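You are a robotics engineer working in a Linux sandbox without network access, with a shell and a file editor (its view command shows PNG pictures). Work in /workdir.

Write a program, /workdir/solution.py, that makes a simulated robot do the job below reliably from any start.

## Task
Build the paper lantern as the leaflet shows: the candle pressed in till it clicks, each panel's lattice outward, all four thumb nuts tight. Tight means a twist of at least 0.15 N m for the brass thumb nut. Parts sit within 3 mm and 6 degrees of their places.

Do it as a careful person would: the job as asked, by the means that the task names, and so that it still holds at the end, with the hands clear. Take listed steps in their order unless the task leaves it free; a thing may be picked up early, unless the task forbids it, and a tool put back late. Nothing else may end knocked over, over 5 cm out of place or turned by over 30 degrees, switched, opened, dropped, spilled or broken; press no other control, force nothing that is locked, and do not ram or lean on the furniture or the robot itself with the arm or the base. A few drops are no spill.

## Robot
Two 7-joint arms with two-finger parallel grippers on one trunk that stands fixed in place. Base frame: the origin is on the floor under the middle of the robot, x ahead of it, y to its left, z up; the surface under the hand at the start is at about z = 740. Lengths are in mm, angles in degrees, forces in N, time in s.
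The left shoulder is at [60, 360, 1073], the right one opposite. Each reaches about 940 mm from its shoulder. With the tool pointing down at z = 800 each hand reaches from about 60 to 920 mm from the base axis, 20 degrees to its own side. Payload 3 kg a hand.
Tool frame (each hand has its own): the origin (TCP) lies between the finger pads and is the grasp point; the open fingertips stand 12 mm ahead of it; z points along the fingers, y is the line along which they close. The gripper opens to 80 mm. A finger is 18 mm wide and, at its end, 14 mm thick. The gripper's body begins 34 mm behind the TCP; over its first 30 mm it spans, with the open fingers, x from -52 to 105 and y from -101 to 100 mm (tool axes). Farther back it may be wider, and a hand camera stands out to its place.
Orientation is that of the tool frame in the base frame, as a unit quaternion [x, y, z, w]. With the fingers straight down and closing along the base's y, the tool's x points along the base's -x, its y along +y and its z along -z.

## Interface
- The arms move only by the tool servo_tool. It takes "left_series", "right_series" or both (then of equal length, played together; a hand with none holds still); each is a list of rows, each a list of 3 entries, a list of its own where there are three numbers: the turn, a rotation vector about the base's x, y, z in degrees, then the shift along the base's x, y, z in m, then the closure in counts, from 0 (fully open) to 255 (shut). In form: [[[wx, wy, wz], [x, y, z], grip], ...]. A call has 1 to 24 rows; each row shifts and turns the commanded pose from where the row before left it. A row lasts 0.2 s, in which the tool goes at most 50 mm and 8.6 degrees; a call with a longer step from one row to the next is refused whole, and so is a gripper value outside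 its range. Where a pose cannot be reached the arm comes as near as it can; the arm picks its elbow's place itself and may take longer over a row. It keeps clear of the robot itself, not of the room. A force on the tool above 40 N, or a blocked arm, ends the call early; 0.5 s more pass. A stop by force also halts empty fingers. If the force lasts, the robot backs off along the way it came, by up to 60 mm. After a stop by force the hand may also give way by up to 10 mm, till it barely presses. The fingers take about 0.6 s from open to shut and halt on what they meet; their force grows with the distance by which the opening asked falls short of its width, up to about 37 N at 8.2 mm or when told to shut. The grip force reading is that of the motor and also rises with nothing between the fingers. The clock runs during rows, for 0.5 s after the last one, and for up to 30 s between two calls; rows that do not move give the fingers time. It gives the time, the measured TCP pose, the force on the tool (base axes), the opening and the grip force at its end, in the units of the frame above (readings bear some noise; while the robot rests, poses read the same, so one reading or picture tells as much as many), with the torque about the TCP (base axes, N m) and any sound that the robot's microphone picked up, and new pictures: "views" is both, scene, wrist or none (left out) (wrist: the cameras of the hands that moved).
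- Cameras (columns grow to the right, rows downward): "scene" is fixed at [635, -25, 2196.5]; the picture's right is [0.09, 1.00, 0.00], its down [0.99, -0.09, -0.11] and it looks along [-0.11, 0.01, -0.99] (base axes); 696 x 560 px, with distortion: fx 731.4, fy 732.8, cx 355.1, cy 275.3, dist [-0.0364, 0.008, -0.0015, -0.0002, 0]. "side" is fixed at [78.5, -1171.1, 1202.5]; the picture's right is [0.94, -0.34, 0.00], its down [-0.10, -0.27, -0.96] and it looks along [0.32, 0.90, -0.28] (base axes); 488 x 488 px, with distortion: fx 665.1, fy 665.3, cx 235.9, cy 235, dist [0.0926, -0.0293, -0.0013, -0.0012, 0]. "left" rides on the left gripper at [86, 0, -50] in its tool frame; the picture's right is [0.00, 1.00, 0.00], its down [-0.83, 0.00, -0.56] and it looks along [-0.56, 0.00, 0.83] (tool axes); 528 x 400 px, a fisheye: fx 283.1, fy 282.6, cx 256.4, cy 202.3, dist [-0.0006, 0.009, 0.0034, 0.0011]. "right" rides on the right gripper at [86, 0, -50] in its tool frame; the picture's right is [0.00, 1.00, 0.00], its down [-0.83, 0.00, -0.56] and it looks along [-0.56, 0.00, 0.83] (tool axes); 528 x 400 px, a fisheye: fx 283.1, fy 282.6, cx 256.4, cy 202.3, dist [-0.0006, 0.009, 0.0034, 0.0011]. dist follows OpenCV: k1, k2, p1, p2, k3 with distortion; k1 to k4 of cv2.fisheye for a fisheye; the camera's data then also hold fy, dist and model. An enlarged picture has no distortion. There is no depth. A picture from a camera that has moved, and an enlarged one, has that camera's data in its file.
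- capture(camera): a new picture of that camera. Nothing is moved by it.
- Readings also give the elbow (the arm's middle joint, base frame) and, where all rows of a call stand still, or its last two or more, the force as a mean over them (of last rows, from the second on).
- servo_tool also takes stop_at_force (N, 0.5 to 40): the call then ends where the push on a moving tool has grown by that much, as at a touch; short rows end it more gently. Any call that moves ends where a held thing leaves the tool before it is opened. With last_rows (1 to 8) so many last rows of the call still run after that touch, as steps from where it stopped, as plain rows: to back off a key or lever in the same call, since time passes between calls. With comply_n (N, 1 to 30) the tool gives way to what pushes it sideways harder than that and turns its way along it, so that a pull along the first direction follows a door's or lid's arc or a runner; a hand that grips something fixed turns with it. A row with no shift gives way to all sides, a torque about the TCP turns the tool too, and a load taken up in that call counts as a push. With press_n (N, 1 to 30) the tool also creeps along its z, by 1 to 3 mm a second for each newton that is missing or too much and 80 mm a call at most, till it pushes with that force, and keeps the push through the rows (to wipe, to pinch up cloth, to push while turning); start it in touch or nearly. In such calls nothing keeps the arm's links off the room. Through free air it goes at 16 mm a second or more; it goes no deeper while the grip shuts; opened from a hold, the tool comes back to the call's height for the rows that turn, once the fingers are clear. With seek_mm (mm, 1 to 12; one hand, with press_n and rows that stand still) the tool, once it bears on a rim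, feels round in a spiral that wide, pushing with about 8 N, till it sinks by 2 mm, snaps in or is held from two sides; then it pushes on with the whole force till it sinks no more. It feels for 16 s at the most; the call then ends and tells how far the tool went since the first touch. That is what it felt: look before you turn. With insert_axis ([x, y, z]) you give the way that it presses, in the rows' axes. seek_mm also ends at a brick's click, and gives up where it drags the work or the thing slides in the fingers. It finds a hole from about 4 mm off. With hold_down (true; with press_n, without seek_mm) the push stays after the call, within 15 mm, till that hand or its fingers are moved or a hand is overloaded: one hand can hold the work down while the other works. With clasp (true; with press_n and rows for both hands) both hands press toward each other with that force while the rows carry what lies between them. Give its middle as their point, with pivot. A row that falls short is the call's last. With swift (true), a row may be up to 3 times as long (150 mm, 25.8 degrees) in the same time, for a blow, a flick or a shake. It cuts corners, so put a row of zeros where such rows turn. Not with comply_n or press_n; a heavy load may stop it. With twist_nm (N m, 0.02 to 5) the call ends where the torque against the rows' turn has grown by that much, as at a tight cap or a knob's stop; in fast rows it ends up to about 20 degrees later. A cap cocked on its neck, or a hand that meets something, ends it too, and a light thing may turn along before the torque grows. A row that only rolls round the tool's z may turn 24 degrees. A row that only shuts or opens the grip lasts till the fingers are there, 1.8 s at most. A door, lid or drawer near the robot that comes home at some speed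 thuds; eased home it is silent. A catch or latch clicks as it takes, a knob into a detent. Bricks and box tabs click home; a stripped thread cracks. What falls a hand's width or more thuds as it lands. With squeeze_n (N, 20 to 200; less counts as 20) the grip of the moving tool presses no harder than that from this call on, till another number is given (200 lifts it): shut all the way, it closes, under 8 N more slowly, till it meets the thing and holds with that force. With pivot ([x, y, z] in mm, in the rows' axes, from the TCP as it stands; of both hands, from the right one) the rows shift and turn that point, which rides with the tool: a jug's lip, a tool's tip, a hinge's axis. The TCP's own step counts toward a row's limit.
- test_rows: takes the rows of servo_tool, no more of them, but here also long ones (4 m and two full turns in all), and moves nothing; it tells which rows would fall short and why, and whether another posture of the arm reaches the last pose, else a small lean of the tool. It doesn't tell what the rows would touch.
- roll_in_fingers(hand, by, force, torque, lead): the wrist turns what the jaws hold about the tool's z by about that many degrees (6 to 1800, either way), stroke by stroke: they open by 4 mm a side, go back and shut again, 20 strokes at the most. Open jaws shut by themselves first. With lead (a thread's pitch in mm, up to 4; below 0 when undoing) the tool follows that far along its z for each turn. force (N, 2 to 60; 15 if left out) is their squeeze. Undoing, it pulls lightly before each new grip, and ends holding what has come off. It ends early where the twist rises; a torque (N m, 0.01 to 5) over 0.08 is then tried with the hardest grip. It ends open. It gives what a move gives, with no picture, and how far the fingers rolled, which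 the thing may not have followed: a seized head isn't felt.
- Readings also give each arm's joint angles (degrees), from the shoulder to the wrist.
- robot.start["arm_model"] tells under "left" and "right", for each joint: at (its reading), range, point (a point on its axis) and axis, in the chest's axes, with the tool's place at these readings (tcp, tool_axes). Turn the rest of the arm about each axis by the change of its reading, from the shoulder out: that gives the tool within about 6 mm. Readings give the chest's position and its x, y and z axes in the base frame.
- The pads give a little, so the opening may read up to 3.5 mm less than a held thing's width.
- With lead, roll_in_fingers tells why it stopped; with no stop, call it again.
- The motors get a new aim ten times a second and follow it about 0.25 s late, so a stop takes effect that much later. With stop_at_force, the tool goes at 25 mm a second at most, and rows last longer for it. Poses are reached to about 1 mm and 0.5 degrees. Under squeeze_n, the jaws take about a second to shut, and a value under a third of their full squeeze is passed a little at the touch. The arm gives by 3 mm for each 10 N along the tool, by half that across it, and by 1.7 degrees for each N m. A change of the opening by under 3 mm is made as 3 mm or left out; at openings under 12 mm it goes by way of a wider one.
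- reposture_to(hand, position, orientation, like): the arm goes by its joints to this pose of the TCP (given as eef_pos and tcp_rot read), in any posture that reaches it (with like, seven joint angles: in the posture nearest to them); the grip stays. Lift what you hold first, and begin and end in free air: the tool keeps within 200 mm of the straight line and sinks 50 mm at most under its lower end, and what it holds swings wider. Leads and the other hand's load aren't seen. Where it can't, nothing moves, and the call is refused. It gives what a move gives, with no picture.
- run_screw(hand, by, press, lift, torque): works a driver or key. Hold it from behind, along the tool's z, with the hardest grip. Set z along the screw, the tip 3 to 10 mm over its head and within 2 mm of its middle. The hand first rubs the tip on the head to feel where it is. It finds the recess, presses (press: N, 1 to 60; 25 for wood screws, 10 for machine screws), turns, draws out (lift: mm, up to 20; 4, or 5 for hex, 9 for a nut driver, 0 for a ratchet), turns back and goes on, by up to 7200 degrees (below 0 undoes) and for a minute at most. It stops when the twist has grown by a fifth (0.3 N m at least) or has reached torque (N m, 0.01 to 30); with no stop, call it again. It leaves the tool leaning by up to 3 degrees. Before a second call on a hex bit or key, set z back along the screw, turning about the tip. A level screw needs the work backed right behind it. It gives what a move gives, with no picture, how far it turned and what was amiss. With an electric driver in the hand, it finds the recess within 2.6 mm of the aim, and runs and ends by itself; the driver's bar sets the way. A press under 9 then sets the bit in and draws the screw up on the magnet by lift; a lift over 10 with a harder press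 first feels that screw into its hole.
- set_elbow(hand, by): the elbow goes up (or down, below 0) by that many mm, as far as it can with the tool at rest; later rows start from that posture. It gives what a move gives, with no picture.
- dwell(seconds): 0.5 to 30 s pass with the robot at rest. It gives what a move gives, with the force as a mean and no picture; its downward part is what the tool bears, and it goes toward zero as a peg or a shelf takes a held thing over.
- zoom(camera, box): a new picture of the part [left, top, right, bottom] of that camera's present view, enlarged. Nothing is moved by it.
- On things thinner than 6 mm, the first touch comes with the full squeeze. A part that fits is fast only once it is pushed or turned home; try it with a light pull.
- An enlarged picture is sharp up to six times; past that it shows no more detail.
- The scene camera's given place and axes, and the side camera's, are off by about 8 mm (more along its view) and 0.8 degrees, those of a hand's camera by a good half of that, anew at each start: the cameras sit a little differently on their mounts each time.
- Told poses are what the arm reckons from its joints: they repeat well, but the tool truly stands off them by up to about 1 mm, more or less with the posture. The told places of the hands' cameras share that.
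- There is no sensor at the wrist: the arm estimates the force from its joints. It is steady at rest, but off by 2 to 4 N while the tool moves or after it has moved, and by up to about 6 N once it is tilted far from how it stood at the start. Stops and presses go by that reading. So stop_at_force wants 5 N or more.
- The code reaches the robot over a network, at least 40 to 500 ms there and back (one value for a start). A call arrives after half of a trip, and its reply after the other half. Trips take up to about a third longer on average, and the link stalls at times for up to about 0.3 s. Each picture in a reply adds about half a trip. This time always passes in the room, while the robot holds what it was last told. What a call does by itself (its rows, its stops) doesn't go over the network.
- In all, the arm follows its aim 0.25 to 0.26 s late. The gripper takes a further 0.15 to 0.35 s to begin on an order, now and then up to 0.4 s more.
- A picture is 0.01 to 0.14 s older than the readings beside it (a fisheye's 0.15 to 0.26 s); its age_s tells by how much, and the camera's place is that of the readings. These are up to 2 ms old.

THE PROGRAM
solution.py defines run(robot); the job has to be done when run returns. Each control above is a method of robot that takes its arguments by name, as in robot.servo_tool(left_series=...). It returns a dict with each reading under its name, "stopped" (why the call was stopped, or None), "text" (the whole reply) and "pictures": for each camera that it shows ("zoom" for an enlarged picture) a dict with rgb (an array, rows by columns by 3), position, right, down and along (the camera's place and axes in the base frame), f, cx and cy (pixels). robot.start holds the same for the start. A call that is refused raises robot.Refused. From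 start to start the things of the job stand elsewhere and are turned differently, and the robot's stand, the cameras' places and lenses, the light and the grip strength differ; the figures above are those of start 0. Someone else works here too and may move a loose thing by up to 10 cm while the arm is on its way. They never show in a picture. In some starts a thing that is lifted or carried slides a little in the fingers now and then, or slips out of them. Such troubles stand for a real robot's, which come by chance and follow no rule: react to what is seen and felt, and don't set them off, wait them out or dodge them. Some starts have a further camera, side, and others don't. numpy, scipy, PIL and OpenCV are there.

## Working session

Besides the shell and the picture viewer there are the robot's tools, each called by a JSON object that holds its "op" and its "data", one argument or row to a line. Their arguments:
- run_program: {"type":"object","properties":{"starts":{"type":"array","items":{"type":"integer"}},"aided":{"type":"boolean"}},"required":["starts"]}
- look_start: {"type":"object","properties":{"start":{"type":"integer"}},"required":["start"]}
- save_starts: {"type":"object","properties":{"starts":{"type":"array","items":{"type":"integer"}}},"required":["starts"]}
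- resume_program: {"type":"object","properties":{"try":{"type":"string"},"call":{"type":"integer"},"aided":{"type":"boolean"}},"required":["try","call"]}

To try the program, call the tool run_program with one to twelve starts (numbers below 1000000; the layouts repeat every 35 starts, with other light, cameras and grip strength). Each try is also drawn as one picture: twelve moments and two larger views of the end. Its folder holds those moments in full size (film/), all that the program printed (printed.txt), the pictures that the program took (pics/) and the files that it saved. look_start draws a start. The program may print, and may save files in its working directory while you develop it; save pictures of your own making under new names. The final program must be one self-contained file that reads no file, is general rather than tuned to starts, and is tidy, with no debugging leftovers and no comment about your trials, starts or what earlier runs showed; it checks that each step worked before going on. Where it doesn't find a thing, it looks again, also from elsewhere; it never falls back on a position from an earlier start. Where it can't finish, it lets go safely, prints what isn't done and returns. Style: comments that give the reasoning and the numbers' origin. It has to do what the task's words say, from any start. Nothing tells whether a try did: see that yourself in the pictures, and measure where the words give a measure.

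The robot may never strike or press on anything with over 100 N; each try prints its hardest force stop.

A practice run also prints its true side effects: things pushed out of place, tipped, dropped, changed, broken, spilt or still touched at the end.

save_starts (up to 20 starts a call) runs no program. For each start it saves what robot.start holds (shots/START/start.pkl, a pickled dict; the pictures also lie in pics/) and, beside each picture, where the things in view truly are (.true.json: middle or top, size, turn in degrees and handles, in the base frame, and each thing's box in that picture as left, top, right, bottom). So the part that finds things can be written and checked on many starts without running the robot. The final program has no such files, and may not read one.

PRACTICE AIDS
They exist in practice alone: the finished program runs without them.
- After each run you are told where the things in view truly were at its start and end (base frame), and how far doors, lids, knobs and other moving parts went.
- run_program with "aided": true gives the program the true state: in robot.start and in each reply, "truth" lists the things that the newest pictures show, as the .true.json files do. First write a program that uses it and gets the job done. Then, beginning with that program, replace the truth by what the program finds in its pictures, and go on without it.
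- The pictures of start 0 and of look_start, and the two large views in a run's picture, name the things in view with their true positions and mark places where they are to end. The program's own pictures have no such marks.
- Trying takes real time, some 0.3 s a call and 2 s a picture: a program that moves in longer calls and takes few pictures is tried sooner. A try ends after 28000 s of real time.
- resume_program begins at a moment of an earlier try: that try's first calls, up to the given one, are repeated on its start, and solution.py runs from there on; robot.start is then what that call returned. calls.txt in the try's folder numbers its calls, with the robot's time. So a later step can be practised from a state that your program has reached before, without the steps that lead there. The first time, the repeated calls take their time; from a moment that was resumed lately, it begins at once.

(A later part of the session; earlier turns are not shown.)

```bash
cd /workdir && cat src/g_job.py
```

```text
# ---------------------------------------------------------------------------------------------
# Taking a part and setting it down
# ---------------------------------------------------------------------------------------------

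# Over its grip, where the hand stops to measure a part. A large one is checked again from close by.
HOVER = {"base": 150, "candle": 70, "post": 60, "panel": 60, "frame": 120, "nut": 70}
# How a part may lie in the fingers other than planned, along and about the tool's axes.
IN_HAND = {"base": (1.5, 0.5, 1, 1, 1, 3), "candle": (2, 0.4, 2, 0.5, 3, 0.5), "post": (2, 0.4, 1.5, 0.3, 2, 0.3),
           "panel": (0.7, 0.7, 0.3, 0.4, 0.5, 0.1), "frame": (1, 1, 1, 1, 1, 1), "nut": (1.5, 0.5, 1.5, 0, 0, 0)}
# With no more than this left to go, a part is in and may be let go.
# A nut that has caught its thread has some 5 mm to go, one on the stud's tip 7.
NEARLY_HOME = {"candle": 3, "post": 7, "panel": 20, "frame": 5, "nut": 6}
# With less than this left to go, it has entered: one that stands on top gives by up to 8 mm.
ENTERED = {"post": 15, "panel": 118, "frame": 18}
# Between these, a part may be standing on the rim of its hole, or a nut on the stud's tip.
ON_THE_RIM = {"candle": (3, 11), "post": (14, 20), "nut": (6, 10)}
# Where a part is tried when it doesn't go in at the measured place.
NUDGES = [(0, 0), (0, 0), (1, 0), (-1, 0), (0, 1), (0, -1)]


class NoWay(Setback):
    """No grip takes a part from where it is to where it belongs."""


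class Lost(Setback):
    """A part has left the fingers."""


class Regrip(Setback):
    """A part lies in the fingers so that it had better be put back and taken anew."""


class Misfit(Setback):
    """A part has been put back, as it doesn't go into its place."""


class GiveUp(Exception):
    """The job cannot be finished."""


class Fitter(Bench):
    def __init__(self, robot):
        super().__init__(robot)
        self.work_spot, self.way_made = None, False
        self.grip = self.origin = None   # of the part that was taken last
        self.tried = []

    def vacant(self, kind, places, holder):
        """Seats at those of these places in the holder that no other such part takes up."""
        seats = [Seat(place, holder) for place in places]
        return lambda arm, thing: [seat for seat in seats if all(
            distance(seat.pose, other.pose) > 30 for other in self.of_kind(kind) if other.holder is holder and other is not thing)]

    def spare_seats(self, arm, thing):
        """Where else a post or a panel can stand, any way round, to be taken from there like the others."""
        stand, = self.of_kind(thing.kind + " stand")
        if thing.kind == "post":
            holders, turns = ((stand, POST_HOLES), (self.base, SOCKETS)), (0, 90, 180, 270)
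        else:
            holders, turns = ((stand, PANEL_SLOTS),), (0, 180)
        return [seat for holder, places in holders for turn in turns
                for seat in self.vacant(thing.kind, [place @ pose(yaw=turn) for place in places], holder)(arm, None)]

    def plan(self, things, choices, seats):
        """The best arm, thing, grip and seat. seats: gives the seats for an arm and a thing."""
        plans = []
        for thing in things:
            obstacles = self.obstacles(thing)
            for arm in self.arms:
                if np.linalg.norm(thing.pose[:2, 3] - arm.shoulder[:2]) < 950:
                    plans += [(*plan, arm, thing)
                              for plan in plans_for(arm, thing, choices, seats(arm, thing), obstacles, self.tried)]
        for _, grip, seat, arm, thing in sorted(plans, key=lambda plan: plan[0])[:12]:
            start, end, kind = thing.pose @ grip.start, seat.pose @ grip.place, thing.kind
            lifted, lined_up = raised(start, self.lift(thing)), raised(end, seat.heights(kind)[0])
            coming = route(arm, arm.aim, arm.pulled_in(raised(start, HOVER[kind])), grip.opening, self.obstacles())
            going = route(arm, lifted, lined_up, grip.width, self.obstacles(thing), thing, grip.place)
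            if coming and going and self.use(arm).would_follow(coming, [start], going, [raised(end, -4)]):
                return arm, thing, grip, seat
        raise NoWay(f"no grip takes the {things[0].kind} to its place")

    def lift(self, thing):
        """How far a part has to rise to be free of what it stands in."""
        return LINE_UP[thing.kind][0] if thing.sits_in(self.base) else 25

    def inspect(self, arm, thing):
        """Measures a part from where the hand is; tells whether it is there."""
        view = arm.zoom(thing.corners(), 14)
        if not self.measure([view], thing):
            return False
        if thing.kind == "post" and thing.holder:
            turn = groove_turn([view], thing, self.things)
            if turn is None:
                turn = self.look_over(arm, thing, groove_turn, [(turn, 1000, 86) for turn in (0, -90, 80)])
            thing.turn_round(turn)
        return True

    def look_over(self, arm, thing, judge, lookouts):
        """Looks at a part from one place after another till the views tell which way round it is."""
        views = []
        for lookout in lookouts:
            self.go(arm, arm.lookout(thing.middle(), *lookout))
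            views = views * (thing.kind == "post") + [arm.zoom(thing.corners(), 14)]   # a post shows two faces at a time
            if not self.measure(views[-1:], thing):
                self.find_again(arm, thing)
                views = []
            turn = judge(views, thing, self.things)
            if turn is not None:
                return turn
        raise Setback(f"the views don't tell which way round the {thing.kind} is")

    def approach(self, things, choices, seats):
        """Brings a hand over one of the things, till the picture from there agrees with the plan."""
        measured, unseen = None, []
        for _ in range(6):
            arm, thing, grip, seat = self.plan(things, choices, seats)
            kind, planned = thing.kind, thing.pose
            arm.open_to(grip.opening)
            hover = arm.pulled_in(raised(planned @ grip.start, HOVER[kind]))
            if np.linalg.norm(hover[:3, 3] - arm.aim[:3, 3]) > 10 or np.abs(turn_between(hover, arm.aim)).max() > 8:
                self.go(arm, hover)
            elif measured is thing:
                return arm, thing, grip, seat
            if not self.inspect(arm, thing):
                unseen.append(thing)
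                if unseen.count(thing) == 3 and kind != "base":
                    self.miss(thing)
                    break
                self.find_again(arm, thing)
                if kind == "candle":   # its wick has to be looked for anew
                    raise Setback("the candle has been moved")
                continue
            measured = thing
            if distance(planned, thing.pose) < 2 and np.abs(turn_between(planned, thing.pose)).max() < 5:
                return arm, thing, grip, seat
        raise Setback(f"the {kind} doesn't stay where it is seen")

    def grasp(self, arm, thing, grip):
        """Shuts the fingers on a part; gives the way out. One that leans is approached and drawn
        along its own lean, or it would drag its stand."""
        kind, target = thing.kind, thing.pose @ grip.start
        axis = thing.pose[:3, 2] if thing.holder else unit((0, 0, 1) - target[2, 1] * target[:3, 1])
        arm.steer_to(pose(*22 * axis) @ target, tolerance=0.7)
        if HOVER[kind] > 100 and not self.measure([arm.zoom(thing.corners())], thing, 3, 0.3):
            raise Setback(f"the {kind} is no longer where it was measured")
        if arm.feel_along(target[:3, 3] - arm.hand.pose[:3, 3], 8, 8):
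            raise Setback(f"the fingers met something on their way to the {kind}")
        arm.open_to(0, squeeze_n=25 if kind == "candle" else 200)   # wax is spared the full grip
        width = arm.opening
        if abs(width - grip.width) > 3.5:
            arm.open_to(grip.opening)
            raise Setback(f"the fingers closed to {width} mm, not on the {kind}")
        return axis

    def take_hold(self, arm, thing, target):
        """The pads centre a part between them and square it; along them it stays as it stood."""
        offset = apply(inverse(target), arm.hand.pose[:3, 3]) * [1, 0, 1]
        thing.holder, thing.place = arm.hand, pose(*-offset) @ inverse(self.grip.place)

    def take(self, things, choices, seats):
        """Picks one of the things up; gives the arm, the thing and its seat."""
        arm, thing, grip, seat = self.approach(things, choices, seats)
        target, height = thing.pose @ grip.start, self.lift(thing)
        self.tried.append((arm, thing, grip))
        axis = self.grasp(arm, thing, grip)
        self.grip, self.origin = grip, Seat(thing.home if thing.holder else thing.place, thing.holder)
        thing.aloft, thing.seats = False, [near for near in (seat, self.origin) if near.holder]
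        self.take_hold(arm, thing, target)
        gripped_at = arm.aim
        arm.travel(line(gripped_at, pose(*height * axis) @ gripped_at, 8))
        middle = thing.middle()
        if thing.kind != "panel" and not (self.gauge_load(arm, thing) and middle[2] - thing.middle()[2] < 5):
            self.check_hold(arm)
            arm.feel_along(gripped_at[:3, 3] - arm.aim[:3, 3], 6)
            self.release(arm, thing, self.origin)
            raise Setback(f"the {thing.kind} did not lie in the fingers as it should")
        return arm, thing, seat

    def aimed(self, seat):
        """The seat, shifted and turned with the posts around it, which have play in their sockets."""
        tops = np.array([apply(post.place, (0, 0, POST_LENGTH))[:2] for post in self.posts_at(seat)])
        if not len(tops):
            return seat.pose
        places = PITCH * np.sign(tops)
        a, b = places - places.mean(0), tops - tops.mean(0)
        turn = np.degrees(np.arctan2((a[:, 0] * b[:, 1] - a[:, 1] * b[:, 0]).sum(), (a * b).sum()))
        return self.base.pose @ pose(*(tops - places).mean(0)) @ turned(seat.place, turn)

    def posts_at(self, seat):
        return [post for post in self.of_kind("post")
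                if post.holder is seat.holder is self.base and distance(post.pose, seat.pose) < 95]

    def look_across(self, arm, nut, sight):
        """One view hardly tells how far off a stud is, and the nut has to meet it within 1.5 mm.
        This is a second, from a quarter turn round; the nut has moved since, so it is masked."""
        start = arm.aim
        aside = min((turned(start, turn) for turn in (90, -90)), key=lambda T: abs(arm.wrist_turn(T) + 45))
        arm.travel(line(start, aside))
        view = arm.zoom(sight)
        view.screens.append(Thing("hand", nut.pose, solids=[drum(HAND, 18, (-1, 4)), drum(HAND, 27, (3, 18.5))]))
        arm.travel(line(aside, start))
        return view

    def find_stud(self, views, post, frame):
        """A stud has 1.5 mm of play in the frame's hole, and bright streaks that pass for edges,
        so it is tried all round. Puts the post's model right under it."""
        hole = min((frame.pose @ pose(PITCH * i, PITCH * j) for i, j in CORNERS), key=lambda T: distance(T, post.pose))
        best = (0.0, post.pose)
        for offset in [(0, 0), *1.2 * np.array(CORNERS)]:
            stud = Thing("stud", pose(*hole[:2, 3] + offset, post.pose[2, 3], yaw_of(post.pose)))
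            share = fit(views, [(stud, (0.7, 0.7, 0, 0, 0, 0))], self.others(post), 2)[0]
            best = max(best, (share, stud.pose), key=lambda entry: entry[0])
        post.pose = best[1]
        return best[0] > SEEN

    def line_up(self, arm, thing, seat):
        """Measures the held part and its seat in the same picture, so that the camera's errors
        cancel; tells for each of the two whether it is seen."""
        kind, holder, posts = thing.kind, seat.holder, self.posts_at(seat)
        # A panel shows badly here, and so does what the camera sees level, in shade against the
        # room: these have been gauged before.
        gauged = kind == "panel" or (arm.aim @ MOUNT)[2, 2] > -0.35
        if kind == "panel" and posts:
            sight = np.concatenate([apply(post.pose, [(14 * i, 14 * j, z) for i, j in CORNERS for z in (100, STUD_TOP)])
                                    for post in posts])
        else:
            sight = np.r_[thing.corners(), apply(seat.pose, [(28 * i, 28 * j, 0) for i, j in CORNERS])]
        views = [self.look_across(arm, thing, sight)] if kind == "nut" else []
        views.append(arm.zoom(sight))
        if kind == "post" and not gauged:
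            self.gauge(views, arm, thing)
        loose = posts + [frame for frame in self.of_kind("frame") if frame.holder is holder and frame is not thing]
        before = [(part, part.place) for part in (thing, holder, *loose)]
        for part in (holder, *loose):
            part.settle()
        unknowns = [(holder, (2, 2, 2 if len(views) > 1 else 0.4, 0, 0, 1))] + [(part, PLAY[part.kind]) for part in loose]
        if not gauged:
            unknowns.append((thing, IN_HAND[kind], arm.hand.pose))
        # What has play of its own would mislead, where the holder's edges show well enough.
        parts = [thing, holder] + [part for part in self.group(holder)[1:] if "candle" != part.kind and kind != "post"]
        shares = dict(zip(parts, fit(views, unknowns, self.things, 4, parts)))
        held = shares[thing] > SEEN or (gauged and kind != "panel")
        there = max(shares[part] for part in posts or [holder]) > SEEN
        if kind == "nut":
            there = shares[loose[-1]] > 0.45 and self.find_stud(views, *loose)
        holder.settle()
        for part, place in before:
            if not (held if part is thing else there):
                part.place = place
        return held, there

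    def gauge(self, views, arm, thing):
        """Fits a part to how it lies in the fingers, where it may have turned or slid down; gives
        the share of its edges that the views show, or 0 if that is too little."""
        kind, hand, start, best = thing.kind, arm.hand.pose, thing.pose, (0.0, thing.pose)
        wide = np.maximum(IN_HAND[kind], (4, 0, 4, 0, 4 * (kind != "nut"), 0))
        guesses = [(start, IN_HAND[kind], 3), (start, wide, 12)]
        guesses += [(raised(start, -slide), wide, 5) for slide in (7, 14, 21) if kind in SLIDERS]
        guesses += [(hand @ pose(pitch=turn) @ inverse(hand) @ start, wide, 12) for turn in (-20, 20) if kind == "panel"]
        for thing.pose, freedom, span in guesses:
            share = fit(views, [(thing, freedom, hand)], self.things, span)[0]
            if share > max(SEEN, best[0] + 0.04):
                best = share, thing.pose
            if best[0] > (0.96 if kind in SLIDERS else 0.85):
                break
        thing.pose = best[1]
        return best[0]

    def views_of_load(self, arm, thing):
        views = [arm.zoom(np.r_[thing.corners(), thing.corners() - (0, 0, 18 * (thing.kind in SLIDERS))])]
< truncated lines 271-392 >
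...def feel_around(self, arm, thing, left):
        """Tries a part all round, in steps so small that they do no harm if it has entered after all."""
        start, axes = arm.aim, pose(yaw=tool_yaw(arm.aim))[:3, :2]
        for step in ((-1.5, 0), (1.5, 0), (0, 1.5), (0, -1.5), (0, 0)):
            arm.travel([raised(arm.aim, 2.5), raised(pose(*axes @ step) @ start, 2.5)])
            gap = left(12 if thing.kind == "candle" else 6)
            if gap < ON_THE_RIM[thing.kind][0]:
                break
        return gap

    def holds(self, arm):
        """A post that has slid may hang by its stud."""
        least = 2.5 if self.load(arm).kind == "post" else self.grip.width - 3.5
        return arm.opening > least and "left the tool" not in (arm.reply["stopped"] or "")

    def check_hold(self, arm):
        thing = self.load(arm)
        if thing is not None and not self.holds(arm):
            raise Lost(f"the {thing.kind} has slipped from the fingers")

    def put(self, arm, thing, seat):
        """Sets the held part into its seat, or else back where it came from."""
        for goal in (seat, self.origin):
            for count, nudge in enumerate(NUDGES):
                try:
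                    done = self.lower(arm, thing, goal, nudge, count > 0)
                except Lost:
                    raise
                except Setback as setback:
                    self.check_hold(arm)
                    print("Setback:", setback)
                    self.rise_clear(arm)
                    if isinstance(setback, Regrip) and goal is not self.origin:
                        break
                    continue
                if done and goal is seat:
                    return
                if done:
                    self.release(arm, thing, goal)
                    raise Misfit(f"the {thing.kind} doesn't go into its place")
        raise GiveUp(f"the {thing.kind} goes neither into its place nor back")

    def release(self, arm, thing, seat):
        thing.sit(seat)
        arm.open_to(self.grip.opening)
        self.rise(arm, HOVER[thing.kind])

    def rise_clear(self, arm):
        """Straight up, till the hand and what it holds are over everything."""
        load = self.load(arm)
        lowest = arm.aim[2, 3] - 35 if load is None else load.corners()[:, 2].min()
        if lowest < CLEAR_HEIGHT - 5:
            self.rise(arm, CLEAR_HEIGHT - lowest)

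    def rise(self, arm, height):
        arm.travel([arm.pulled_in(T) for T in line(arm.aim, raised(arm.aim, height), 15)])

    def carry(self, things, choices, seats):
        arm, thing, seat = self.take(things, choices, seats)
        self.put(arm, thing, seat)
        self.release(arm, thing, seat)
        return arm, thing, seat

    # ---- Making room

    def clearance(self, without):
        """From each cell to the table's edge or to the nearest clutter, low thing and tall thing."""
        gaps = {True: [], False: []}
        for thing in self.others(without):
            gaps[bool(thing.corners()[:, 2].max() > TABLE + 50)].append(self.gap_to(thing))
        far = [np.full(GRID.shape[:2], 999.0)]
        return (ndimage.distance_transform_edt(self.table) * CELL,
                np.min(gaps[False] + far, 0), np.min(gaps[True] + far, 0))

    def free_spots(self, arm, thing):
        """Places on the table in easy reach and clear of the work spot, with their costs, from near to far."""
        edge, low, tall = self.clearance(thing)
        size = np.linalg.norm(np.ptp(thing.corners()[:, :2], axis=0)) / 2
        reach = np.linalg.norm(GRID - arm.shoulder[:2], axis=-1)
        fine = ((np.minimum(edge, low) > max(70, size + 15)) & (tall > 110) & (reach > 380) & (reach < 640)
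                & ~cells_near(self.work_spot[:2, 3], 240))
        costs = np.where(fine, np.linalg.norm(GRID - thing.pose[:2, 3], axis=-1) / 300 + 60 / (1 + low) + 200 / (1 + tall), np.inf)
        while costs.min() < np.inf:
            cell = np.unravel_index(costs.argmin(), costs.shape)
            yield pose(*GRID[cell], TABLE), costs[cell]
            costs[cells_near(GRID[cell], 70)] = np.inf

    def free_seats(self, arm, thing, next_grips):
        """Places where one of these grips has room; a fallen part is to lie there as it does now."""
        obstacles, seats = self.obstacles(thing), []
        rests = [pose(pitch=90) @ pose(yaw=yaw) for yaw in (0, 90, 180, 270)] + RESTING[thing.kind] * (thing.kind != "post")
        model = Thing(thing.kind, max(rests, key=lambda T: T[2, :3] @ thing.pose[2, :3]))
        model.settle()
        rest = pose(*-model.middle()[:2], -TABLE) @ model.place
        for spot, cost in self.free_spots(arm, thing):
            yaw = arm.heading(spot) + (yaw_of(thing.pose) - arm.heading(thing.pose) if tilt_of(rest) == 0 else 0)
            places = [spot @ pose(yaw=yaw + turn) @ rest for turn in (-90, 0, 90, 180)]
            seats += [Seat(place, cost=cost) for place in places
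                      if any(column_room(arm, place @ grip.place, grip.opening, obstacles) > 1.5 for grip in next_grips)]
            if len(seats) >= (16 if tilt_of(rest) == 0 else 6):
                break
        return seats

    def tilted_seats(self, arm, thing):
        return [TiltedSeat(spot @ tool(0, 0, 0, arm.heading(spot) + turn, lean), cost=cost)
                for spot, cost in islice(self.free_spots(arm, thing), 5) for turn in range(0, 360, 45) for lean in TIPPING]

    @contextmanager
    def at_full_stretch(self):
        """What is out of easy reach is fetched with the arm all but straight."""
        for arm in self.arms:
            arm.longest = FULL_STRETCH
        try:
            yield
        finally:
            for arm in self.arms:
                arm.longest = EASY_STRETCH

    def move_aside(self, things, next_grips=None):
        """Takes one of these parts, which all lie alike, to where it can be taken with one of these
        grips, or else with one for fitting it."""
        thing = things[0]
        fallen = thing.kind == "nut" and tilt_of(thing.pose) > 45
        choices = grips_as_it_lies(thing, both_ways(15, 30)) if fallen else ANY_GRIPS[thing.kind]
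        seats = partial(self.free_seats, next_grips=next_grips or GRIPS[thing.kind])
        try:
            self.carry(things, choices, seats)
        except NoWay:
            with self.at_full_stretch():
                self.carry(things, with_off_centre(choices), seats)

    def tip_up(self, nut):
        """Turns a fallen nut by most of a quarter turn toward upright, and lets it drop the rest.
        One on its side has to be taken from its closed end for that."""
        choices = [grip for grip in grips_as_it_lies(nut, TIPPING) if tilt_of(nut.pose) > 135 or grip.place[2, 2] < 0]
        try:
            self.carry([nut], choices, self.tilted_seats)
            self.miss(nut)
        except NoWay:
            self.move_aside([nut], choices)

    def access(self, thing):
        """The most room that any grip on the candle or a nut will have when its turn comes."""
        staying = ("post stand", "panel stand") + (("post", "panel", "frame") if thing.kind == "candle" else ())
        obstacles = self.surfaces([other for other in self.things if other.kind in staying])
        arm = self.nearest_arm(thing.pose)
        with self.at_full_stretch():
            return max(column_room(arm, thing.pose @ grip.start, grip.opening, obstacles)
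                       for grip in with_off_centre(ANY_GRIPS[thing.kind]))

    def rake(self, nut, post):
        """A nut far off beside something tall leaves the hand no room to lean. It is drawn 50 mm nearer
        with a post, whose slant of 40 degrees keeps it from tipping. The post's tip stays 3 mm over
        the table, and is 34 mm from the nut's middle when they meet."""
        heading, around, seats = self.nearest_arm(nut.pose).heading(nut.pose), self.obstacles(nut), []
        for turn in both_ways(12, 24, 36):
            track = pose(*nut.pose[:2, 3], TABLE, heading + turn)
            gap = cdist([apply(track, (x, 0, 0))[:2] for x in range(-50, 45, 5)], around[:, :2]).min() - 16
            seats += [Seat(track @ pose(44, 0, 7, pitch=-40) @ pose(z=TENON, yaw=yaw), cost=15 / (1 + gap))
                      for yaw in (0, 90, 180, 270) if gap > 0]
        arm, _, seat = self.take([post], GRIPS["post"], lambda *_: seats)
        self.go(arm, raised(seat.pose @ inverse(post.place), 44))
        self.gauge_load(arm, post)
        start, shift = seat.pose @ inverse(post.place), 60 * unit(seat.pose[:3, 2] * (1, 1, 0))
        arm.steer_to(raised(start, 25), post.place[:3, 3], 1.2)
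        self.miss(nut)
        if arm.sink_to(start, 6) < 4:
            obstacles, stroke = self.obstacles(post), line(arm.aim, pose(*shift) @ arm.aim, 5)
            arm.follow(list(takewhile(lambda T: room(arm, T, arm.opening, obstacles) > 0, stroke)), stop_at_force=12)
        self.check_hold(arm)
        self.rise_clear(arm)
        self.put(arm, post, self.origin)
        self.release(arm, post, self.origin)

    def make_way(self):
        """Where the post stand keeps the hands off a small part, it is slid aside by one of its
        posts: just once, and by less than the 50 mm that it may end out of place."""
        stand, = self.of_kind("post stand")
        cramped = [thing for thing in self.of_kind("candle") + self.of_kind("nut")
                   if distance(thing.pose, stand.pose) < 220 and self.access(thing) < 2]
        start, neighbours, best = stand.pose, self.obstacles(stand), (2, None)
        for shift in [start[:3, :2] @ step for step in ((40, 0), (-40, 0), (0, 40), (0, -40))] if cramped else []:
            stand.pose = pose(*shift) @ start
            merit = min([load_room(stand, stand.pose, neighbours)] + [self.access(thing) for thing in cramped])
            best = max(best, (merit, shift), key=lambda entry: entry[0])
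        stand.pose = start
        if best[1] is not None and distance(start, stand.home) < 10:
            self.drag(stand, best[1])
        self.way_made = True

    def drag(self, holder, shift):
        """Slides a stand or the lantern over the table by a post or the frame. Held on its trailing
        side it cannot tip over, and a post that is pushed with a pad's face cannot tip in the fingers."""
        options, around = [], self.obstacles(holder)
        for handle in [thing for thing in self.group(holder) if thing.kind in ("post", "frame")]:
            obstacles = self.obstacles(handle)
            for arm, grip in product(self.arms, GRIPS[handle.kind]):
                start = handle.pose @ grip.place
                least = (column_room(arm, start, grip.opening, obstacles)
                         and column_room(arm, pose(*shift) @ start, grip.opening, around))
                ahead, facing = unit(shift) @ (start - holder.pose)[:3, 3], abs(unit(shift) @ start[:3, 1])
                if least and (ahead < -20 or facing > 0.9):
                    options.append((grip.cost + 5 / (1 + least) + ahead / 60 - 4 * facing
                                    + abs(arm.wrist_turn(start) + 40) / 200, arm, handle, grip))
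        if not options:
            raise NoWay(f"no grip slides the {holder.kind} aside")
        _, arm, handle, grip = min(options, key=lambda option: option[0])
        self.use(arm).open_to(grip.opening)
        self.go(arm, arm.pulled_in(raised(handle.pose @ grip.place, HOVER[handle.kind])))
        if not self.measure([arm.zoom(handle.corners(), 14)], handle):
            self.find_again(arm, holder)
            raise Setback(f"the {holder.kind} has been moved")
        self.grasp(arm, handle, grip)
        start = arm.hand.pose
        arm.move(pose(*shift) @ arm.aim, 4, stop_at_force=15)
        holder.pose = pose(*(arm.hand.pose - start)[:2, 3]) @ holder.pose
        arm.open_to(grip.opening)
        self.rise(arm, HOVER[handle.kind])
        self.find_again(arm, holder)

    def draw_lantern_off(self, thing):
        """Away from a part that has fallen so near to it that the hand has no room, as far as it is free to go."""
        obstacles = self.surfaces([other for other in self.others(self.base) if other is not thing])
        edge, points = ndimage.distance_transform_edt(self.table) * CELL, apply(thing.pose, thing.edge_points)
        near = load_room(self.base, self.base.pose, points)
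        options = []
        for heading in range(0, 360, 15) if near < 130 else []:
            for length in range(10, 150, 10):
                shift = pose(yaw=heading)[:3, 0] * length
                place = pose(*shift) @ self.base.pose
                gain = load_room(self.base, place, points) - near
                farther = distance(place, pose(*thing.middle())) > distance(self.base.pose, pose(*thing.middle()))
                if not (farther and gain >= 0 and load_room(self.base, place, obstacles) > 4
                        and edge[cell_at(place[:3, 3])] > 95 and place[0, 3] > 340):
                    break
                options += [(gain - length / 5, shift)] * int(gain > 40)
        for _, shift in sorted(options, key=lambda option: -option[0])[:8]:
            with suppress(NoWay):
                self.drag(self.base, shift)
                self.miss(thing)
                return
        raise NoWay(f"the {thing.kind} lies where no hand gets at it")

    def choose_work_spot(self, stuck):
        """Where both arms reach all corners of the lantern with upright tools and the hands have
        room beside the stands, near the base and with few small parts in the way. stuck: those
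        that can't be moved yet."""
        gaps = [ndimage.distance_transform_edt(self.table) * CELL - 115, GRID[..., 0] - 420]
        gaps += [650 - np.linalg.norm(GRID - arm.shoulder[:2], axis=-1) for arm in self.arms]
        gaps += [self.gap_to(thing) - 170 for thing in self.things if thing.kind in ("post stand", "panel stand", "frame")]
        for nut in self.of_kind("nut"):   # to fetch a far one, the forearm has to lie low
            arm = self.nearest_arm(nut.pose)
            if distance(nut.pose, pose(*arm.shoulder)) > 840:
                gaps.append(np.abs((GRID - arm.shoulder[:2]) @ (arm.outward(nut.pose)[::-1] * [1, -1])) - 200)
        merit = np.minimum(np.min(gaps, 0), 10) - np.linalg.norm(GRID - self.base.pose[:2, 3], axis=-1) / 50
        for thing in self.of_kind("nut") + self.of_kind("candle"):
            gap = self.gap_to(thing)
            merit -= (gap < 120) * (1000 if thing in stuck else 8) + (gap < 170) * 8
        spot = pose(*GRID[np.unravel_index(merit.argmax(), merit.shape)], TABLE)
        # The last joint lacks a sixth of a full turn. With the base square to the arm that brings
        # the panels, that gap falls between two sides of the lantern.
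        heading = self.nearest_arm(self.of_kind("panel stand")[0].pose).heading(spot)
        yaw = yaw_of(self.base.pose)
        return spot @ pose(yaw=yaw + (heading - yaw + 45) % 90 - 45)
```

```bash
cd /workdir && cat x_resume.py x_adapt.py x_scoop.py e24.py st.sh devlayer.py build.py; cat t_cov2.py
```

```text
def load_state(f,robot):
    D=pickle.load(open(f,'rb')); b=Lantern(robot); T=[]
    for k,p,h,ho,fi in D['things']:
        t=Thing(k,p); t.home=h; T.append(t)
    for t,(k,p,h,ho,fi) in zip(T,D['things']):
        t.holder=None if ho is None else (T[ho] if isinstance(ho,int) else [a.hand for a in b.arms if a.name==ho][0])
        if fi: b.fitted.append(t)
    for t,al in zip(T,D.get('aloft',[])): t.aloft=al
    for t in T:
        if t.holder is None: t.home=t.place
    b.way_made=True; b.things=T; b.base=b.of_kind('base')[0]
    for a,(m,bal,aim,cl,lens) in zip(b.arms,D['arms']):
        a.mount.pose=m; a.balance=bal; a.closure=cl; a.lens=Lens.__new__(Lens); vars(a.lens).update(lens)
    b.clutter,b.table,b.field,b.work_spot,b.panels_sorted=D['clutter'].astype(float),D['table'],D['field'],D['work'],D['sorted']; b.calibrated=b.surveyed=True
    h=np.zeros(GRID.shape[:2]); np.maximum.at(h,cell_at(b.clutter),b.clutter[:,2]-740); b.raise_clutter(D['heights']>0 if 'heights' in D else ndimage.binary_opening(ndimage.maximum_filter(h,3)>0,np.ones((10,10))))
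    return b
def truth(robot,cam,name):
    T=robot.capture(camera=cam)['truth']
    if isinstance(T,dict): T=sum(T.values(),[])
    return [t for t in T if name in t['name']]
def adapt(b,base,vacant,lost):
    "state of another run of the same start: move the base, leave this side vacant, miss the loose panel"
    yaw=yaw_of(b.base.pose); b.base.place=pose(*base[:2],TABLE,yaw+(base[2]-yaw+45)%90-45); b.work_spot=b.base.place
    sides=sorted([pose(yaw=90*k)@pose(0,-PITCH,BASE_TOP) for k in range(4)],key=lambda T:-distance(b.base.pose@T,pose(*vacant)))
    for p,T in zip([p for p in b.of_kind('panel') if p in b.fitted],sides): p.sit(Seat(T,b.base))
    p,=b.loose('panel'); b.miss(p); p.place=pose(*lost); p.seats=[]; b.grip=GRIPS['panel'][0]
    return p
_fo=Arm.follow
def fo(s,path,**k):
    r=_fo(s,path,**k)
    if k.get('stop_at_force')==25 or r: log('follow',len(path),r,pp(s.hand.pose),'goal',pp(path[-1]),'F',s.reply[s.name+'_ft_force'],np.round(s.joints))
    return r
Arm.follow=fo
def scoop_trials(b,p,n):
    "scoop n times, letting the panel fall back each time; then for good"
    su=b.scoop_up; left=[n]
    def trial(panel,arm,grip,way,seat):
        if left[0]<=0: return su(panel,arm,grip,way,seat)
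        left[0]-=1; b.tried.append((arm,panel,grip)); up=panel.pose[2,1]; b.miss(panel)
        ok=b.skim(arm,way,-0.6)
        if ok: arm.open_to(0,squeeze_n=200)
        print('trial',ok,arm.opening,arm.name,pp(way[0]),'paper up' if up>0 else 'lattice up'); b.robot.capture(camera=arm.name)
        arm.open_to(SHOVE_OPENING); arm.travel(line(arm.aim,arm.aim@pose(z=-45),8))
    b.scoop_up=trial
# stress: drop a panel somewhere on its way, recover it, N times; then finish the panels
def run(robot):
    b=load_state(STATE,Spy(robot)); ST['job']=b; rng=np.random.default_rng(SEED); left=[N]
    lower=b.lower
    def drop(arm,thing,seat,nudge,again):
        if left[0] and seat.in_lantern and thing.kind==KIND:
            left[0]-=1; target=raised(seat.pose@inverse(thing.place),seat.heights(KIND)[0])
            way=route(arm,arm.aim,target,arm.opening,b.obstacles(arm.hand),thing,inverse(thing.place))
            k=int(len(way)*rng.uniform(*SPAN))+1; arm.travel(way[:k]); print('drop',pp(thing.pose)); log('DROP',pp(thing.pose))
            arm.closure=int(255*(1-(arm.opening+8)/80)); arm.follow([arm.aim]*5); arm.closure=255; arm.follow([arm.aim]*5)
            b.check_hold(arm)
        return lower(arm,thing,seat,nudge,again)
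    b.lower=drop
    step=dict(post=b.fit_post,panel=b.fit_panel,nut=b.fit_nut)[KIND]
    try: b.attempt(step,lambda:b.count(KIND)>=GOAL,N+6)
    except GiveUp as e: print('GIVEUP',e)
    except Exception: print(traceback.format_exc()[-500:])
    print(b.count(KIND),ST['calls'])
#!/bin/bash
# st.sh STATE KIND N GOAL SEED [lo hi]
(echo "STATE='/workdir/runs/$1.pkl'; KIND='$2'; N=$3; GOAL=$4; SEED=$5; SPAN=(${6:-0.2},${7:-0.95})"; cat x_resume.py e24.py) > /tmp/x.py; python3 build.py dev /tmp/x.py
import time,traceback,functools,pickle,warnings
warnings.simplefilter('ignore')
np.set_printoptions(precision=2,suppress=True,linewidth=250)
LOG=open('log.txt','w',buffering=1); ST=dict(calls=0,t=0,depth=0,n=0,job=None)
def log(*a): print(f"{ST['calls']:4d} {ST['t']:6.0f}"+'  '*ST['depth'],*a,file=LOG)
def pp(T):
    e=Rotation.from_matrix(T[:3,:3]).as_euler('ZYX',degrees=True)
    return '(%.1f %.1f %.1f|%.1f %.1f %.1f)'%(*T[:3,3],*e)
def sh(x):
    if isinstance(x,Seat): return 'seat'+pp(x.pose)
    if isinstance(x,Thing): return x.kind+pp(x.pose)
    if isinstance(x,Arm): return x.name
    if isinstance(x,Grip): return f'grip{pp(x.place)}c{x.cost:.1f}'
    if isinstance(x,np.ndarray): return pp(x) if x.shape==(4,4) else (str(x) if x.size<17 else '')
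    if isinstance(x,tuple): return ' '.join(sh(y) for y in x)
    if isinstance(x,(float,np.floating)): return f'{x:.2f}'
    if isinstance(x,(int,str,bool,np.bool_,np.integer)) or x is None: return str(x)
    return ''
def draw(view,things):
    im=np.clip(view.rgb,0,255).astype(np.uint8)[:,:,::-1].copy()
    for t in things:
        if not len(t.edge_points): continue
        T=t.pose; P=apply(T,t.edge_points); G=t.edge_tangents@T[:3,:3].T
        e=find_edges(view,P,G,things,0.8)
        if e is None: continue
        for (u,v),w in zip(view.project(P[e[0]]),e[4]): cv2.circle(im,(int(round(u)),int(round(v))),0 if view.lens.focal[0]<500 else 1,(255,255,0) if w>0 else (255,0,255),-1)
    return im
def traced(f,name,enter=False):
    @functools.wraps(f)
    def g(*a,**k):
        if enter: log('>',name,*[sh(x) for x in a]); ST['depth']+=1
        try: r=f(*a,**k)
        except Setback as e:
            if not getattr(e,'told',0): log('!!',name,e); e.told=1
            raise
        finally:
            if enter: ST['depth']-=1
        if not enter or r is not None: log(name,*[sh(x) for x in a if not enter],'=>',sh(r))
        return r
    return g
for c,names in ((Bench,'survey view_fingertips calibrate find_again find_anywhere look_for identify'),(Fitter,'make_way rake square_up drag draw_lantern_off grasp put lower release move_aside tip_up look_over'),(Lantern,'straighten stand_post_up stand_panel_up scoop_up first_shove skim place_base fit_candle press_candle fit_post fit_panel fit_frame fit_nut tighten finish')):
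    for n in names.split():
        if hasattr(c,n): setattr(c,n,traced(getattr(c,n),n,True))
for c,names in ((Fitter,'plan line_up gauge_load choose_work_spot feel_around'),(Arm,'sink_to reposture'),(Arm,'twist_in_steps'),(Lantern,'bears_twist')):
    for n in names.split(): setattr(c,n,traced(getattr(c,n),n))
for n in 'groove_turn wick_turn lattice_turn hunt'.split(): globals()[n]=traced(globals()[n],n)
_search=search
def search(views,group,others,where):
    for r in _search(views,group,others,where): log('search',sh(group[0]),f'{r:.2f}'); yield r
_fit=fit
def fit(views,unknowns,things,span,parts=None):
    before=[u[0].pose for u in unknowns]; r=_fit(views,unknowns,things,span,parts)
    P=parts or [u[0] for u in unknowns]; tag=''
    if r[0]<.7 and r.max()<.9 or r[0]<.55 and P[0].kind!='panel' or ST.get('all'):
        tag=f"f{ST['calls']}_{ST['n']}"; ST['n']+=1; cv2.imwrite(tag+'.jpg',draw(views[-1],list({id(t):t for t in [*P,*things]}.values())))
    log('fit',len(views),' '.join(f'{p.kind}:{s:.2f}' for p,s in zip(P,r) if s>0 or p is P[0]),'|',' '.join(u[0].kind+pp(inverse(b)@u[0].pose) for u,b in list(zip(unknowns,before))[:4]),tag)
    return r
_steer=Arm.steer_to
def steer_to(s,target,point=(0,0,0),tolerance=0.35):
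    c=ST['calls']; _steer(s,target,point,tolerance); log('steer',ST['calls']-c,'miss',apply(target,point)-apply(s.hand.pose,point),'lag',s.aim[:3,3]-s.hand.pose[:3,3],'q7',s.reply[s.name+'_joint angles'][6],round(s.wrist_turn(s.aim)),'stretch',round(s.stretch(s.aim)))
Arm.steer_to=steer_to
class Spy:
    def __init__(s,r): s._r=r; s.start=r.start; s.Refused=r.Refused
    def __getattr__(s,n):
        f=getattr(s._r,n)
        def g(**k):
            r=f(**k); ST['calls']+=1; ST['t']=r.get('time_s',ST['t'])
            if n=='test_rows':
                if any('fall short' in key for key in r): log('test_rows',r['text'][:300].replace('\n',' '))
            elif n=='roll_in_fingers': h=k['hand']; log('roll',r['stopped'],r.get('fingers rolled'),r.get('strokes'),r[h+'_eef_pos'],'F',r[h+'_ft_force'],'T',r[h+'_ft_torque'],r.get('heard'))
            elif (r.get('stopped') and 'stop_at_force' not in k) or r.get('heard'): log('STOP',r.get('stopped'),'heard',r.get('heard'))
            elif r.get('stopped'): h='left' if 'left_series' in k else 'right'; log('touch',r['stopped'][:18],'' if 'changed by as much' in r['stopped'] else r['stopped'],'F',r[h+'_ft_force'],'T',r[h+'_ft_torque'],'o',r[h+'_opening'])
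            if 0: h='left' if 'left_series' in k else 'right'; log('shut',r[h+'_opening'],r[h+'_finger_force'])
            return r
        return g
_init=Lantern.__init__
def init(s,r): _init(s,r); ST['job']=s
Lantern.__init__=init
_run=run
def run(robot):
    t=time.time()
    try: _run(Spy(robot))
    except Exception: log(traceback.format_exc()); print(traceback.format_exc()[-600:])
    for th in ST['job'].things: log('end',sh(th))
    for a in ST["job"].arms: log("mount",pp(inverse(MOUNT)@a.mount.pose),"told",pp(inverse(MOUNT)@a.told_mount),"bias",a.bias)
    print(f"real {time.time()-t:.0f}s cpu {time.process_time():.0f}s sim {ST['t']:.0f}s calls {ST['calls']}")

_lf=Bench.look_for
def lf(s,thing):
    dump(s,f"state{ST['calls']}.pkl"); return _lf(s,thing)
Bench.look_for=lf
def dump(s,f):
    D=dict(things=[(t.kind,t.place,t.home,s.things.index(t.holder) if t.holder in s.things else (None if t.holder is None else [a.name for a in s.arms if a.hand is t.holder][0]),t in s.fitted) for t in s.things],aloft=[t.aloft for t in s.things],
      arms=[(a.mount.pose,a.balance,a.aim,a.closure,vars(a.lens)) for a in s.arms],clutter=s.clutter.astype(np.float32),heights=s.heights.astype(np.float32),table=s.table,field=s.field,work=s.work_spot,sorted=s.panels_sorted,
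      grip=s.grip and (s.grip.place,s.grip.width),origin=s.origin and (s.origin.place,s.things.index(s.origin.holder) if s.origin.holder else None))
    pickle.dump(D,open(f,'wb'))
_attempt=Lantern.attempt
def attempt(s,step,done,tries):
    def st():
        if s.surveyed: dump(s,f"step{ST['calls']}.pkl"); log('joints',*[np.round(a.joints).astype(int) for a in s.arms])
        step()
    return _attempt(s,st,done,tries)
Lantern.attempt=attempt
_open=Arm.open_to
def open_to(s,w,**k):
    _open(s,w,**k)
    if w==0: log('shut',s.opening,s.reply[s.name+'_finger_force'])
Arm.open_to=open_to
import sys
from dev import source
s=source()
if len(sys.argv)>1: s+='\n\n'+open('devlayer.py').read()
if len(sys.argv)>2: s+='\n\n'+open(sys.argv[2]).read()
open('solution.py','w').write(s)
# offline: share of flat and leaning panel places that the planner solves
from sv import *
import tw,pickle
def states():
    S=[]
    for f in sorted(glob.glob('runs/07[24]_start*/step*.pkl')+glob.glob('runs/066_start*/step*.pkl')):
        D=pickle.load(open(f,'rb')); T=D['things']
        n=sum(t[0]=='panel' and t[4] for t in T)
        if sum(t[0]=='post' and t[4] for t in T)==4 and n<4 and all(t[3] is not None for t in T if t[0]=='panel'): S.append(f)
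    return S
def case(k):
    rng=np.random.default_rng(k); f=S[rng.integers(len(S))]; b=load_state(f)
    st=b.of_kind('panel stand')[0]; p=rng.choice([q for q in b.of_kind('panel') if q.holder is st]); p.holder=None; p.place=pose()
    others=b.obstacles(p); mid=pose(-64.5,0,2.25,90,0,90)
    for _ in range(5000):
        if k%2:
            c=st.pose[:2,3]+rng.uniform(0.15,1)*(b.base.pose[:2,3]-st.pose[:2,3])+rng.normal(0,90,2); T=pose(*c,740,rng.uniform(0,360))
        else:
            sup=[st,st,st,b.of_kind('frame')[0]][rng.integers(4)]; side=90*rng.integers(4); E=sup.pose@pose(yaw=side); C=apply(inverse(E),sup.corners()); h=C[:,2].max()
            inpl=pose(rng.uniform(10,55),rng.uniform(-60,60),0,rng.choice([0,90])+rng.normal(0,15)); far=apply(inpl,[(*HALF_PANEL*q,0) for q in CORNERS])[:,0]
            if far.min()>-2: continue
            T=E@pose(C[:,0].max(),0,h,pitch=np.degrees(np.arcsin(h/far.max())))@inpl
        l=apply(inverse(T),others)
        if not ((abs(l[:,0])<65)&(abs(l[:,1])<55)&(l[:,2]>(-1 if k%2 else .3))).any() and b.table[cell_at(apply(T,[(*HALF_PANEL*q,0) for q in CORNERS]))].all(): break
    p.place=T@mid; p.aloft=not k%2; return f,b,p
def solve(b,p):
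    b.use=lambda a:a; E=[]; B=[]
    for a in b.arms: a.would_follow=lambda *x:True; a.travel=lambda x:None
    b.skim=lambda *a:True; b.scoop_up=lambda p,*a: (b.fitted.append(p),B.append(a[-1].kind[0]))
    fs=b.first_shove
    def first(*a):
        r=fs(*a)
        if r: E.append(r[2])
        return r
    b.first_shove=first
    for k in range(6):
        try: b.stand_panel_up(p)
        except NoWay: return -1-k,E,''
        if p in b.fitted: return k,E,B[0]
        p.place=E[-1]@pose(-64.5,0,2.25,90,0,90); p.aloft=False
    return 9,E,''
def one(k):
    f,b,p=case(k); t=time.time(); n=len(b.loose('panel')); r,E,B=solve(b,p)
    print('%d:%d%s/n%d/%ds'%(k,r,B,n,time.time()-t),end=' ',flush=True); return k,r,B,n,round(time.time()-t)
S=states()
if __name__=='__main__':
    from multiprocessing import Pool
    R=Pool(2).map(one,range(int(sys.argv[1]),int(sys.argv[2])),1); print()
    for o in (0,1): print('flat' if o else 'leaning',np.unique([r[1] for r in R if r[0]%2==o],return_counts=True))
```

```bash
cd /workdir && sed -n 268,395p src/g_job.py; cat /tmp/x.py | tail -20; cat t_178.py
```

```text
    def views_of_load(self, arm, thing):
        views = [arm.zoom(np.r_[thing.corners(), thing.corners() - (0, 0, 18 * (thing.kind in SLIDERS))])]
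        if thing.kind == "panel":   # its lower edge is seen end on
            end = 54 * np.sign(apply(inverse(thing.pose), views[0].camera[:3, 3])[0])
            views.append(arm.zoom(apply(thing.pose, [(end, -6, -18), (end, 6, -18), (end, 0, 45), (1.25 * end, 0, 0)])))
        return views

    def gauge_load(self, arm, thing):
        """Gauges a part from where the hand is. A panel is tried both ways round as well."""
        views = self.views_of_load(arm, thing)
        if thing.kind != "panel":
            return self.gauge(views, arm, thing)
        share, place = self.gauge(views, arm, thing), thing.place
        if share < 0.92:
            thing.place = place @ pose(yaw=180)
            if self.gauge(views, arm, thing) > share + 0.12:
                self.origin.turn_round(180)
                raise Regrip("the panel's lattice is on its other face")
            thing.place = place
        return share

    def show_to_camera(self, arm, thing, seat):
        """Gauges a part against the bare table, where it shows well."""
        over, obstacles = raised(seat.pose @ inverse(thing.place), 190), self.obstacles(thing)
        if thing.kind == "panel":
            seen = apply(thing.place, [(x, y, z) for x in (-60, 60) for y in (-12, 12) for z in (0, 40, 80)])
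            seen = seen[seen[:, 0] > seen[:, 0].mean()]   # the camera's end of it
        else:
            over = tool(*over[:2, 3], CLEAR_HEIGHT + 60, tool_yaw(over), -20)
            seen = apply(inverse(arm.hand.pose), thing.corners())

        def merit(T):
            clear = arm.reaches(T) and min(room(arm, T, arm.opening, obstacles),
                                           load_room(thing, T @ thing.place, obstacles)) > 15
            return self.backdrop(T, seen, self.table, self.others(thing)) + 2 * clear - (distance(T, over) + distance(T, arm.aim)) / 4000

        self.go(arm, max((pose(x, y) @ over for x in range(-180, 181, 60) for y in range(-180, 181, 60)), key=merit))
        if not self.gauge_load(arm, thing):
            raise Setback(f"the {thing.kind} is not seen in the fingers")

    def square_up(self, arm, panel):
        """Seen edge on, a panel that has turned in the fingers looks much like one that has slid.
        It is stood on the table between loose fingers and taken anew. That leaves one unknown:
        where it is along its length."""
        grip, obstacles = self.grip, self.obstacles(panel)
        yaw = yaw_of(panel.pose) - arm.heading(panel.pose)
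        for spot, _ in islice(self.free_spots(arm, panel), 12):
            upright = spot @ pose(yaw=yaw + arm.heading(spot))
            landing, square = upright @ inverse(panel.place), upright @ grip.place
            if min(column_room(arm, T, grip.opening, obstacles) for T in (landing, square)) > 10:
                break
        else:
            return
        self.go(arm, raised(landing, 25))
        arm.sink_to(raised(landing, -12), 5)
        self.check_hold(arm)
        arm.open_to(grip.opening)
        arm.travel(line(arm.aim, square, 8))
        arm.open_to(0)
        self.take_hold(arm, panel, square)
        self.rise(arm, 25)
        self.check_hold(arm)
        fit(self.views_of_load(arm, panel), [(panel, (8, 0.7, 0.3, 0.4, 0.2, 0.1))], self.things, 12)

    def has_shifted(self, panel):
        """In the fingers, by more than its gauging errs."""
        planned, gauged = self.grip.place, inverse(panel.place)
        return abs(turn_between(planned, gauged)[1]) > 1.5 or abs(gauged[2, 3] - planned[2, 3]) > 2.5

    def lower(self, arm, thing, seat, nudge, again):
        """One go at setting the held part into its seat; tells whether it is in."""
        kind, heights = thing.kind, seat.heights(thing.kind)
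        if kind == "panel" or (again and (seat.pose @ inverse(thing.place) @ MOUNT)[2, 2] > -0.35):
            self.show_to_camera(arm, thing, seat)
        if kind == "panel" and self.has_shifted(thing):
            self.square_up(arm, thing)
            self.show_to_camera(arm, thing, seat)
        target = seat.pose @ inverse(thing.place)
        self.go(arm, raised(target, heights[0]))
        for height in heights:
            if height != heights[0] and arm.sink_to(raised(target, height), 6) > 3:
                break
            if seat.holder is not None:
                held, there = self.line_up(arm, thing, seat)
                if not (held and there):
                    arm.travel(line(arm.aim, raised(arm.aim, heights[0] - height), 8))
                    if not there:
                        self.find_again(arm, seat.holder)
                    elif kind != "panel" and not self.gauge_load(arm, thing):
                        raise Setback(f"the {kind} is not seen in the fingers")
                    return False
            target = self.aimed(seat) @ pose(*nudge) @ inverse(thing.place)
            arm.steer_to(raised(target, height), thing.place[:3, 3], 0.35 if seat.holder and height == heights[-1] else 1.2)
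        else:
            if self.push_home(arm, thing, seat, target) and arm.reply["stopped"] and self.holds(arm):
                return True
        self.check_hold(arm)
        blocked = "forearm" in (arm.reply["stopped"] or "")
        arm.travel(line(arm.aim, raised(arm.aim, target[2, 3] + heights[0] - arm.hand.pose[2, 3]), 8))
        if blocked:
            raise Regrip(f"the {arm.name} forearm has no room at the {kind}'s place")
        return False

    def push_home(self, arm, thing, seat, target):
        """Lowers a part that has been lined up till it bears; tells whether it is in its seat then."""
        kind = thing.kind

        def left(force=6):
            return arm.sink_to(raised(target, -5), force) - 5

        gap = left()
        if not seat.in_lantern:
            return gap < 6
        if kind == "candle" and gap > NEARLY_HOME[kind] and not arm.clicked:
            gap = left(16)   # its chamfer guides it in; if it has only slid in the fingers, this may click it in
        elif 4 < gap < ENTERED.get(kind, 0):   # but it rubs
            gap = left(10)
        if kind == "candle" and arm.clicked:
            return True
        if kind in ON_THE_RIM and ON_THE_RIM[kind][0] < gap < ON_THE_RIM[kind][1] and self.holds(arm):
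            gap = self.feel_around(arm, thing, left)
        return gap < NEARLY_HOME[kind]

    def feel_around(self, arm, thing, left):
        """Tries a part all round, in steps so small that they do no harm if it has entered after all."""
        start, axes = arm.aim, pose(yaw=tool_yaw(arm.aim))[:3, :2]
        for step in ((-1.5, 0), (1.5, 0), (0, 1.5), (0, -1.5), (0, 0)):
    if k.get('stop_at_force')==25 or r: log('follow',len(path),r,pp(s.hand.pose),'goal',pp(path[-1]),'F',s.reply[s.name+'_ft_force'],np.round(s.joints))
    return r
Arm.follow=fo
def scoop_trials(b,p,n):
    "scoop n times, letting the panel fall back each time; then for good"
    su=b.scoop_up; left=[n]
    def trial(panel,arm,grip,way,seat):
        if left[0]<=0: return su(panel,arm,grip,way,seat)
        left[0]-=1; b.tried.append((arm,panel,grip)); up=panel.pose[2,1]; b.miss(panel)
        ok=b.skim(arm,way,-0.6)
        if ok: arm.open_to(0,squeeze_n=200)
        print('trial',ok,arm.opening,arm.name,pp(way[0]),'paper up' if up>0 else 'lattice up'); b.robot.capture(camera=arm.name)
        arm.open_to(SHOVE_OPENING); arm.travel(line(arm.aim,arm.aim@pose(z=-45),8))
    b.scoop_up=trial
def run(robot):
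    b=load_state('/workdir/runs/074_start179/step328.pkl',Spy(robot)); ST['job']=b
    p=adapt(b,(495,76,147),(528,126),(530,440)); scoop_trials(b,p,3)
    try: b.attempt(b.fit_panel,lambda:b.count('panel')>=4,3)
    except Exception: print(traceback.format_exc()[-100:])
    print(b.count('panel'),ST['calls'])
from sv import *
g=vars(tw); exec(open('x_adapt.py').read().split('_fo=')[0],g)
b=load_state('runs/074_start178/step370.pkl')
p=g['adapt'](b,(447,49,-38),(484,96),(744,29)); st=b.of_kind('panel stand')[0]
p.place,st.place=pickle.load(open('p178.pkl','rb')); p.aloft=True
def draw(b,p,extra=(),f='/tmp/o.png'):
    im=np.full((800,1100,3),255,np.uint8); px=lambda P:(int(550-P[1]),int(1020-P[0]))
    for P in b.obstacles(p): cv2.circle(im,px(P),1,(int(max(0,255-(P[2]-740)*2)),120,int(min(255,(P[2]-740)*2))),-1)
    for P in apply(p.pose,p.edge_points): cv2.circle(im,px(P),1,(0,0,0),-1)
    for T in extra: cv2.polylines(im,[np.array([px(apply(T,(*HALF_PANEL*c,0))) for c in CORNERS])],True,(0,160,0))
    cv2.imwrite(f,im)
if __name__=='__main__':
    draw(b,p)
    O=b.obstacles(p); start=patch_of(p); print(pp(start)); surface=apply(inverse(start)@p.pose,p.edge_points)
    for edge in (0,90,180,270):
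        P=list(b.pushers(start,surface,edge,O)); S=list(shoves(start,edge,O)); print(edge,len(P),len(S))
        x,_,z=apply(pose(yaw=-edge),surface).T; height=max(z[x<x.mean()].min()-1.5,2.6)
        for lean,yaw,arm in product((0,15,30),(180,0),b.arms):
            T=start@pose(yaw=edge)@pose(-5)@pose(x.min(),0,height,pitch=lean)@tool(-9.5,0,10.5,yaw)
            print('  ',lean,yaw,arm.name,pp(T),arm.reaches(T),round(arm.stretch(T)),round(arm.wrist_turn(T)),round(arm.wrist_bend(T)),'room %.1f col %.1f self %.1f'%(room(arm,T,40,O),column_room(arm,T,40,O),room(arm,T,40,apply(start,surface)))) if edge in (0,180) and T[0,3]>790 else 0
```

```bash
cd /workdir && sed -n 440,475p runs/073_start178/calls.txt | cut -c1-200; cat runs/073_start178/printed.txt | head -30; nproc
```

```text
440 832.3 s servo_tool
441 833.8 s servo_tool
442 837.9 s servo_tool
443 838.9 s servo_tool
444 844.3 s servo_tool
445 845.2 s servo_tool
446 845.4 s capture
447 848.4 s servo_tool
448 848.5 s capture
449 851.5 s servo_tool
450 851.6 s capture
451 862.1 s servo_tool
452 862.2 s zoom
453 865.2 s servo_tool
454 865.3 s zoom
455 868.3 s servo_tool
456 868.4 s zoom
457 891.1 s servo_tool
Setback: the post has slipped from the fingers
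Setback: the panel has slipped from the fingers
Setback: the panel lies where no hand gets at it
Setback: the panel lies where no hand gets at it
Setback: the panel lies where no hand gets at it
Setback: the panel lies where no hand gets at it
Setback: the panel lies where no hand gets at it
Setback: the panel lies where no hand gets at it
Setback: the panel lies where no hand gets at it
Setback: the panel lies where no hand gets at it
Setback: the panel lies where no hand gets at it
Setback: the panel lies where no hand gets at it
Setback: the panel lies where no hand gets at it
Setback: the panel lies where no hand gets at it
Setback: the panel lies where no hand gets at it
Setback: the panel lies where no hand gets at it
Setback: the panel lies where no hand gets at it
Setback: the panel lies where no hand gets at it
Setback: the panel lies where no hand gets at it
Giving up: a step failed again and again
Not done, left to fit: 1 of 4 panels, 1 of 1 top frame, 4 of 4 thumb nuts
2
```

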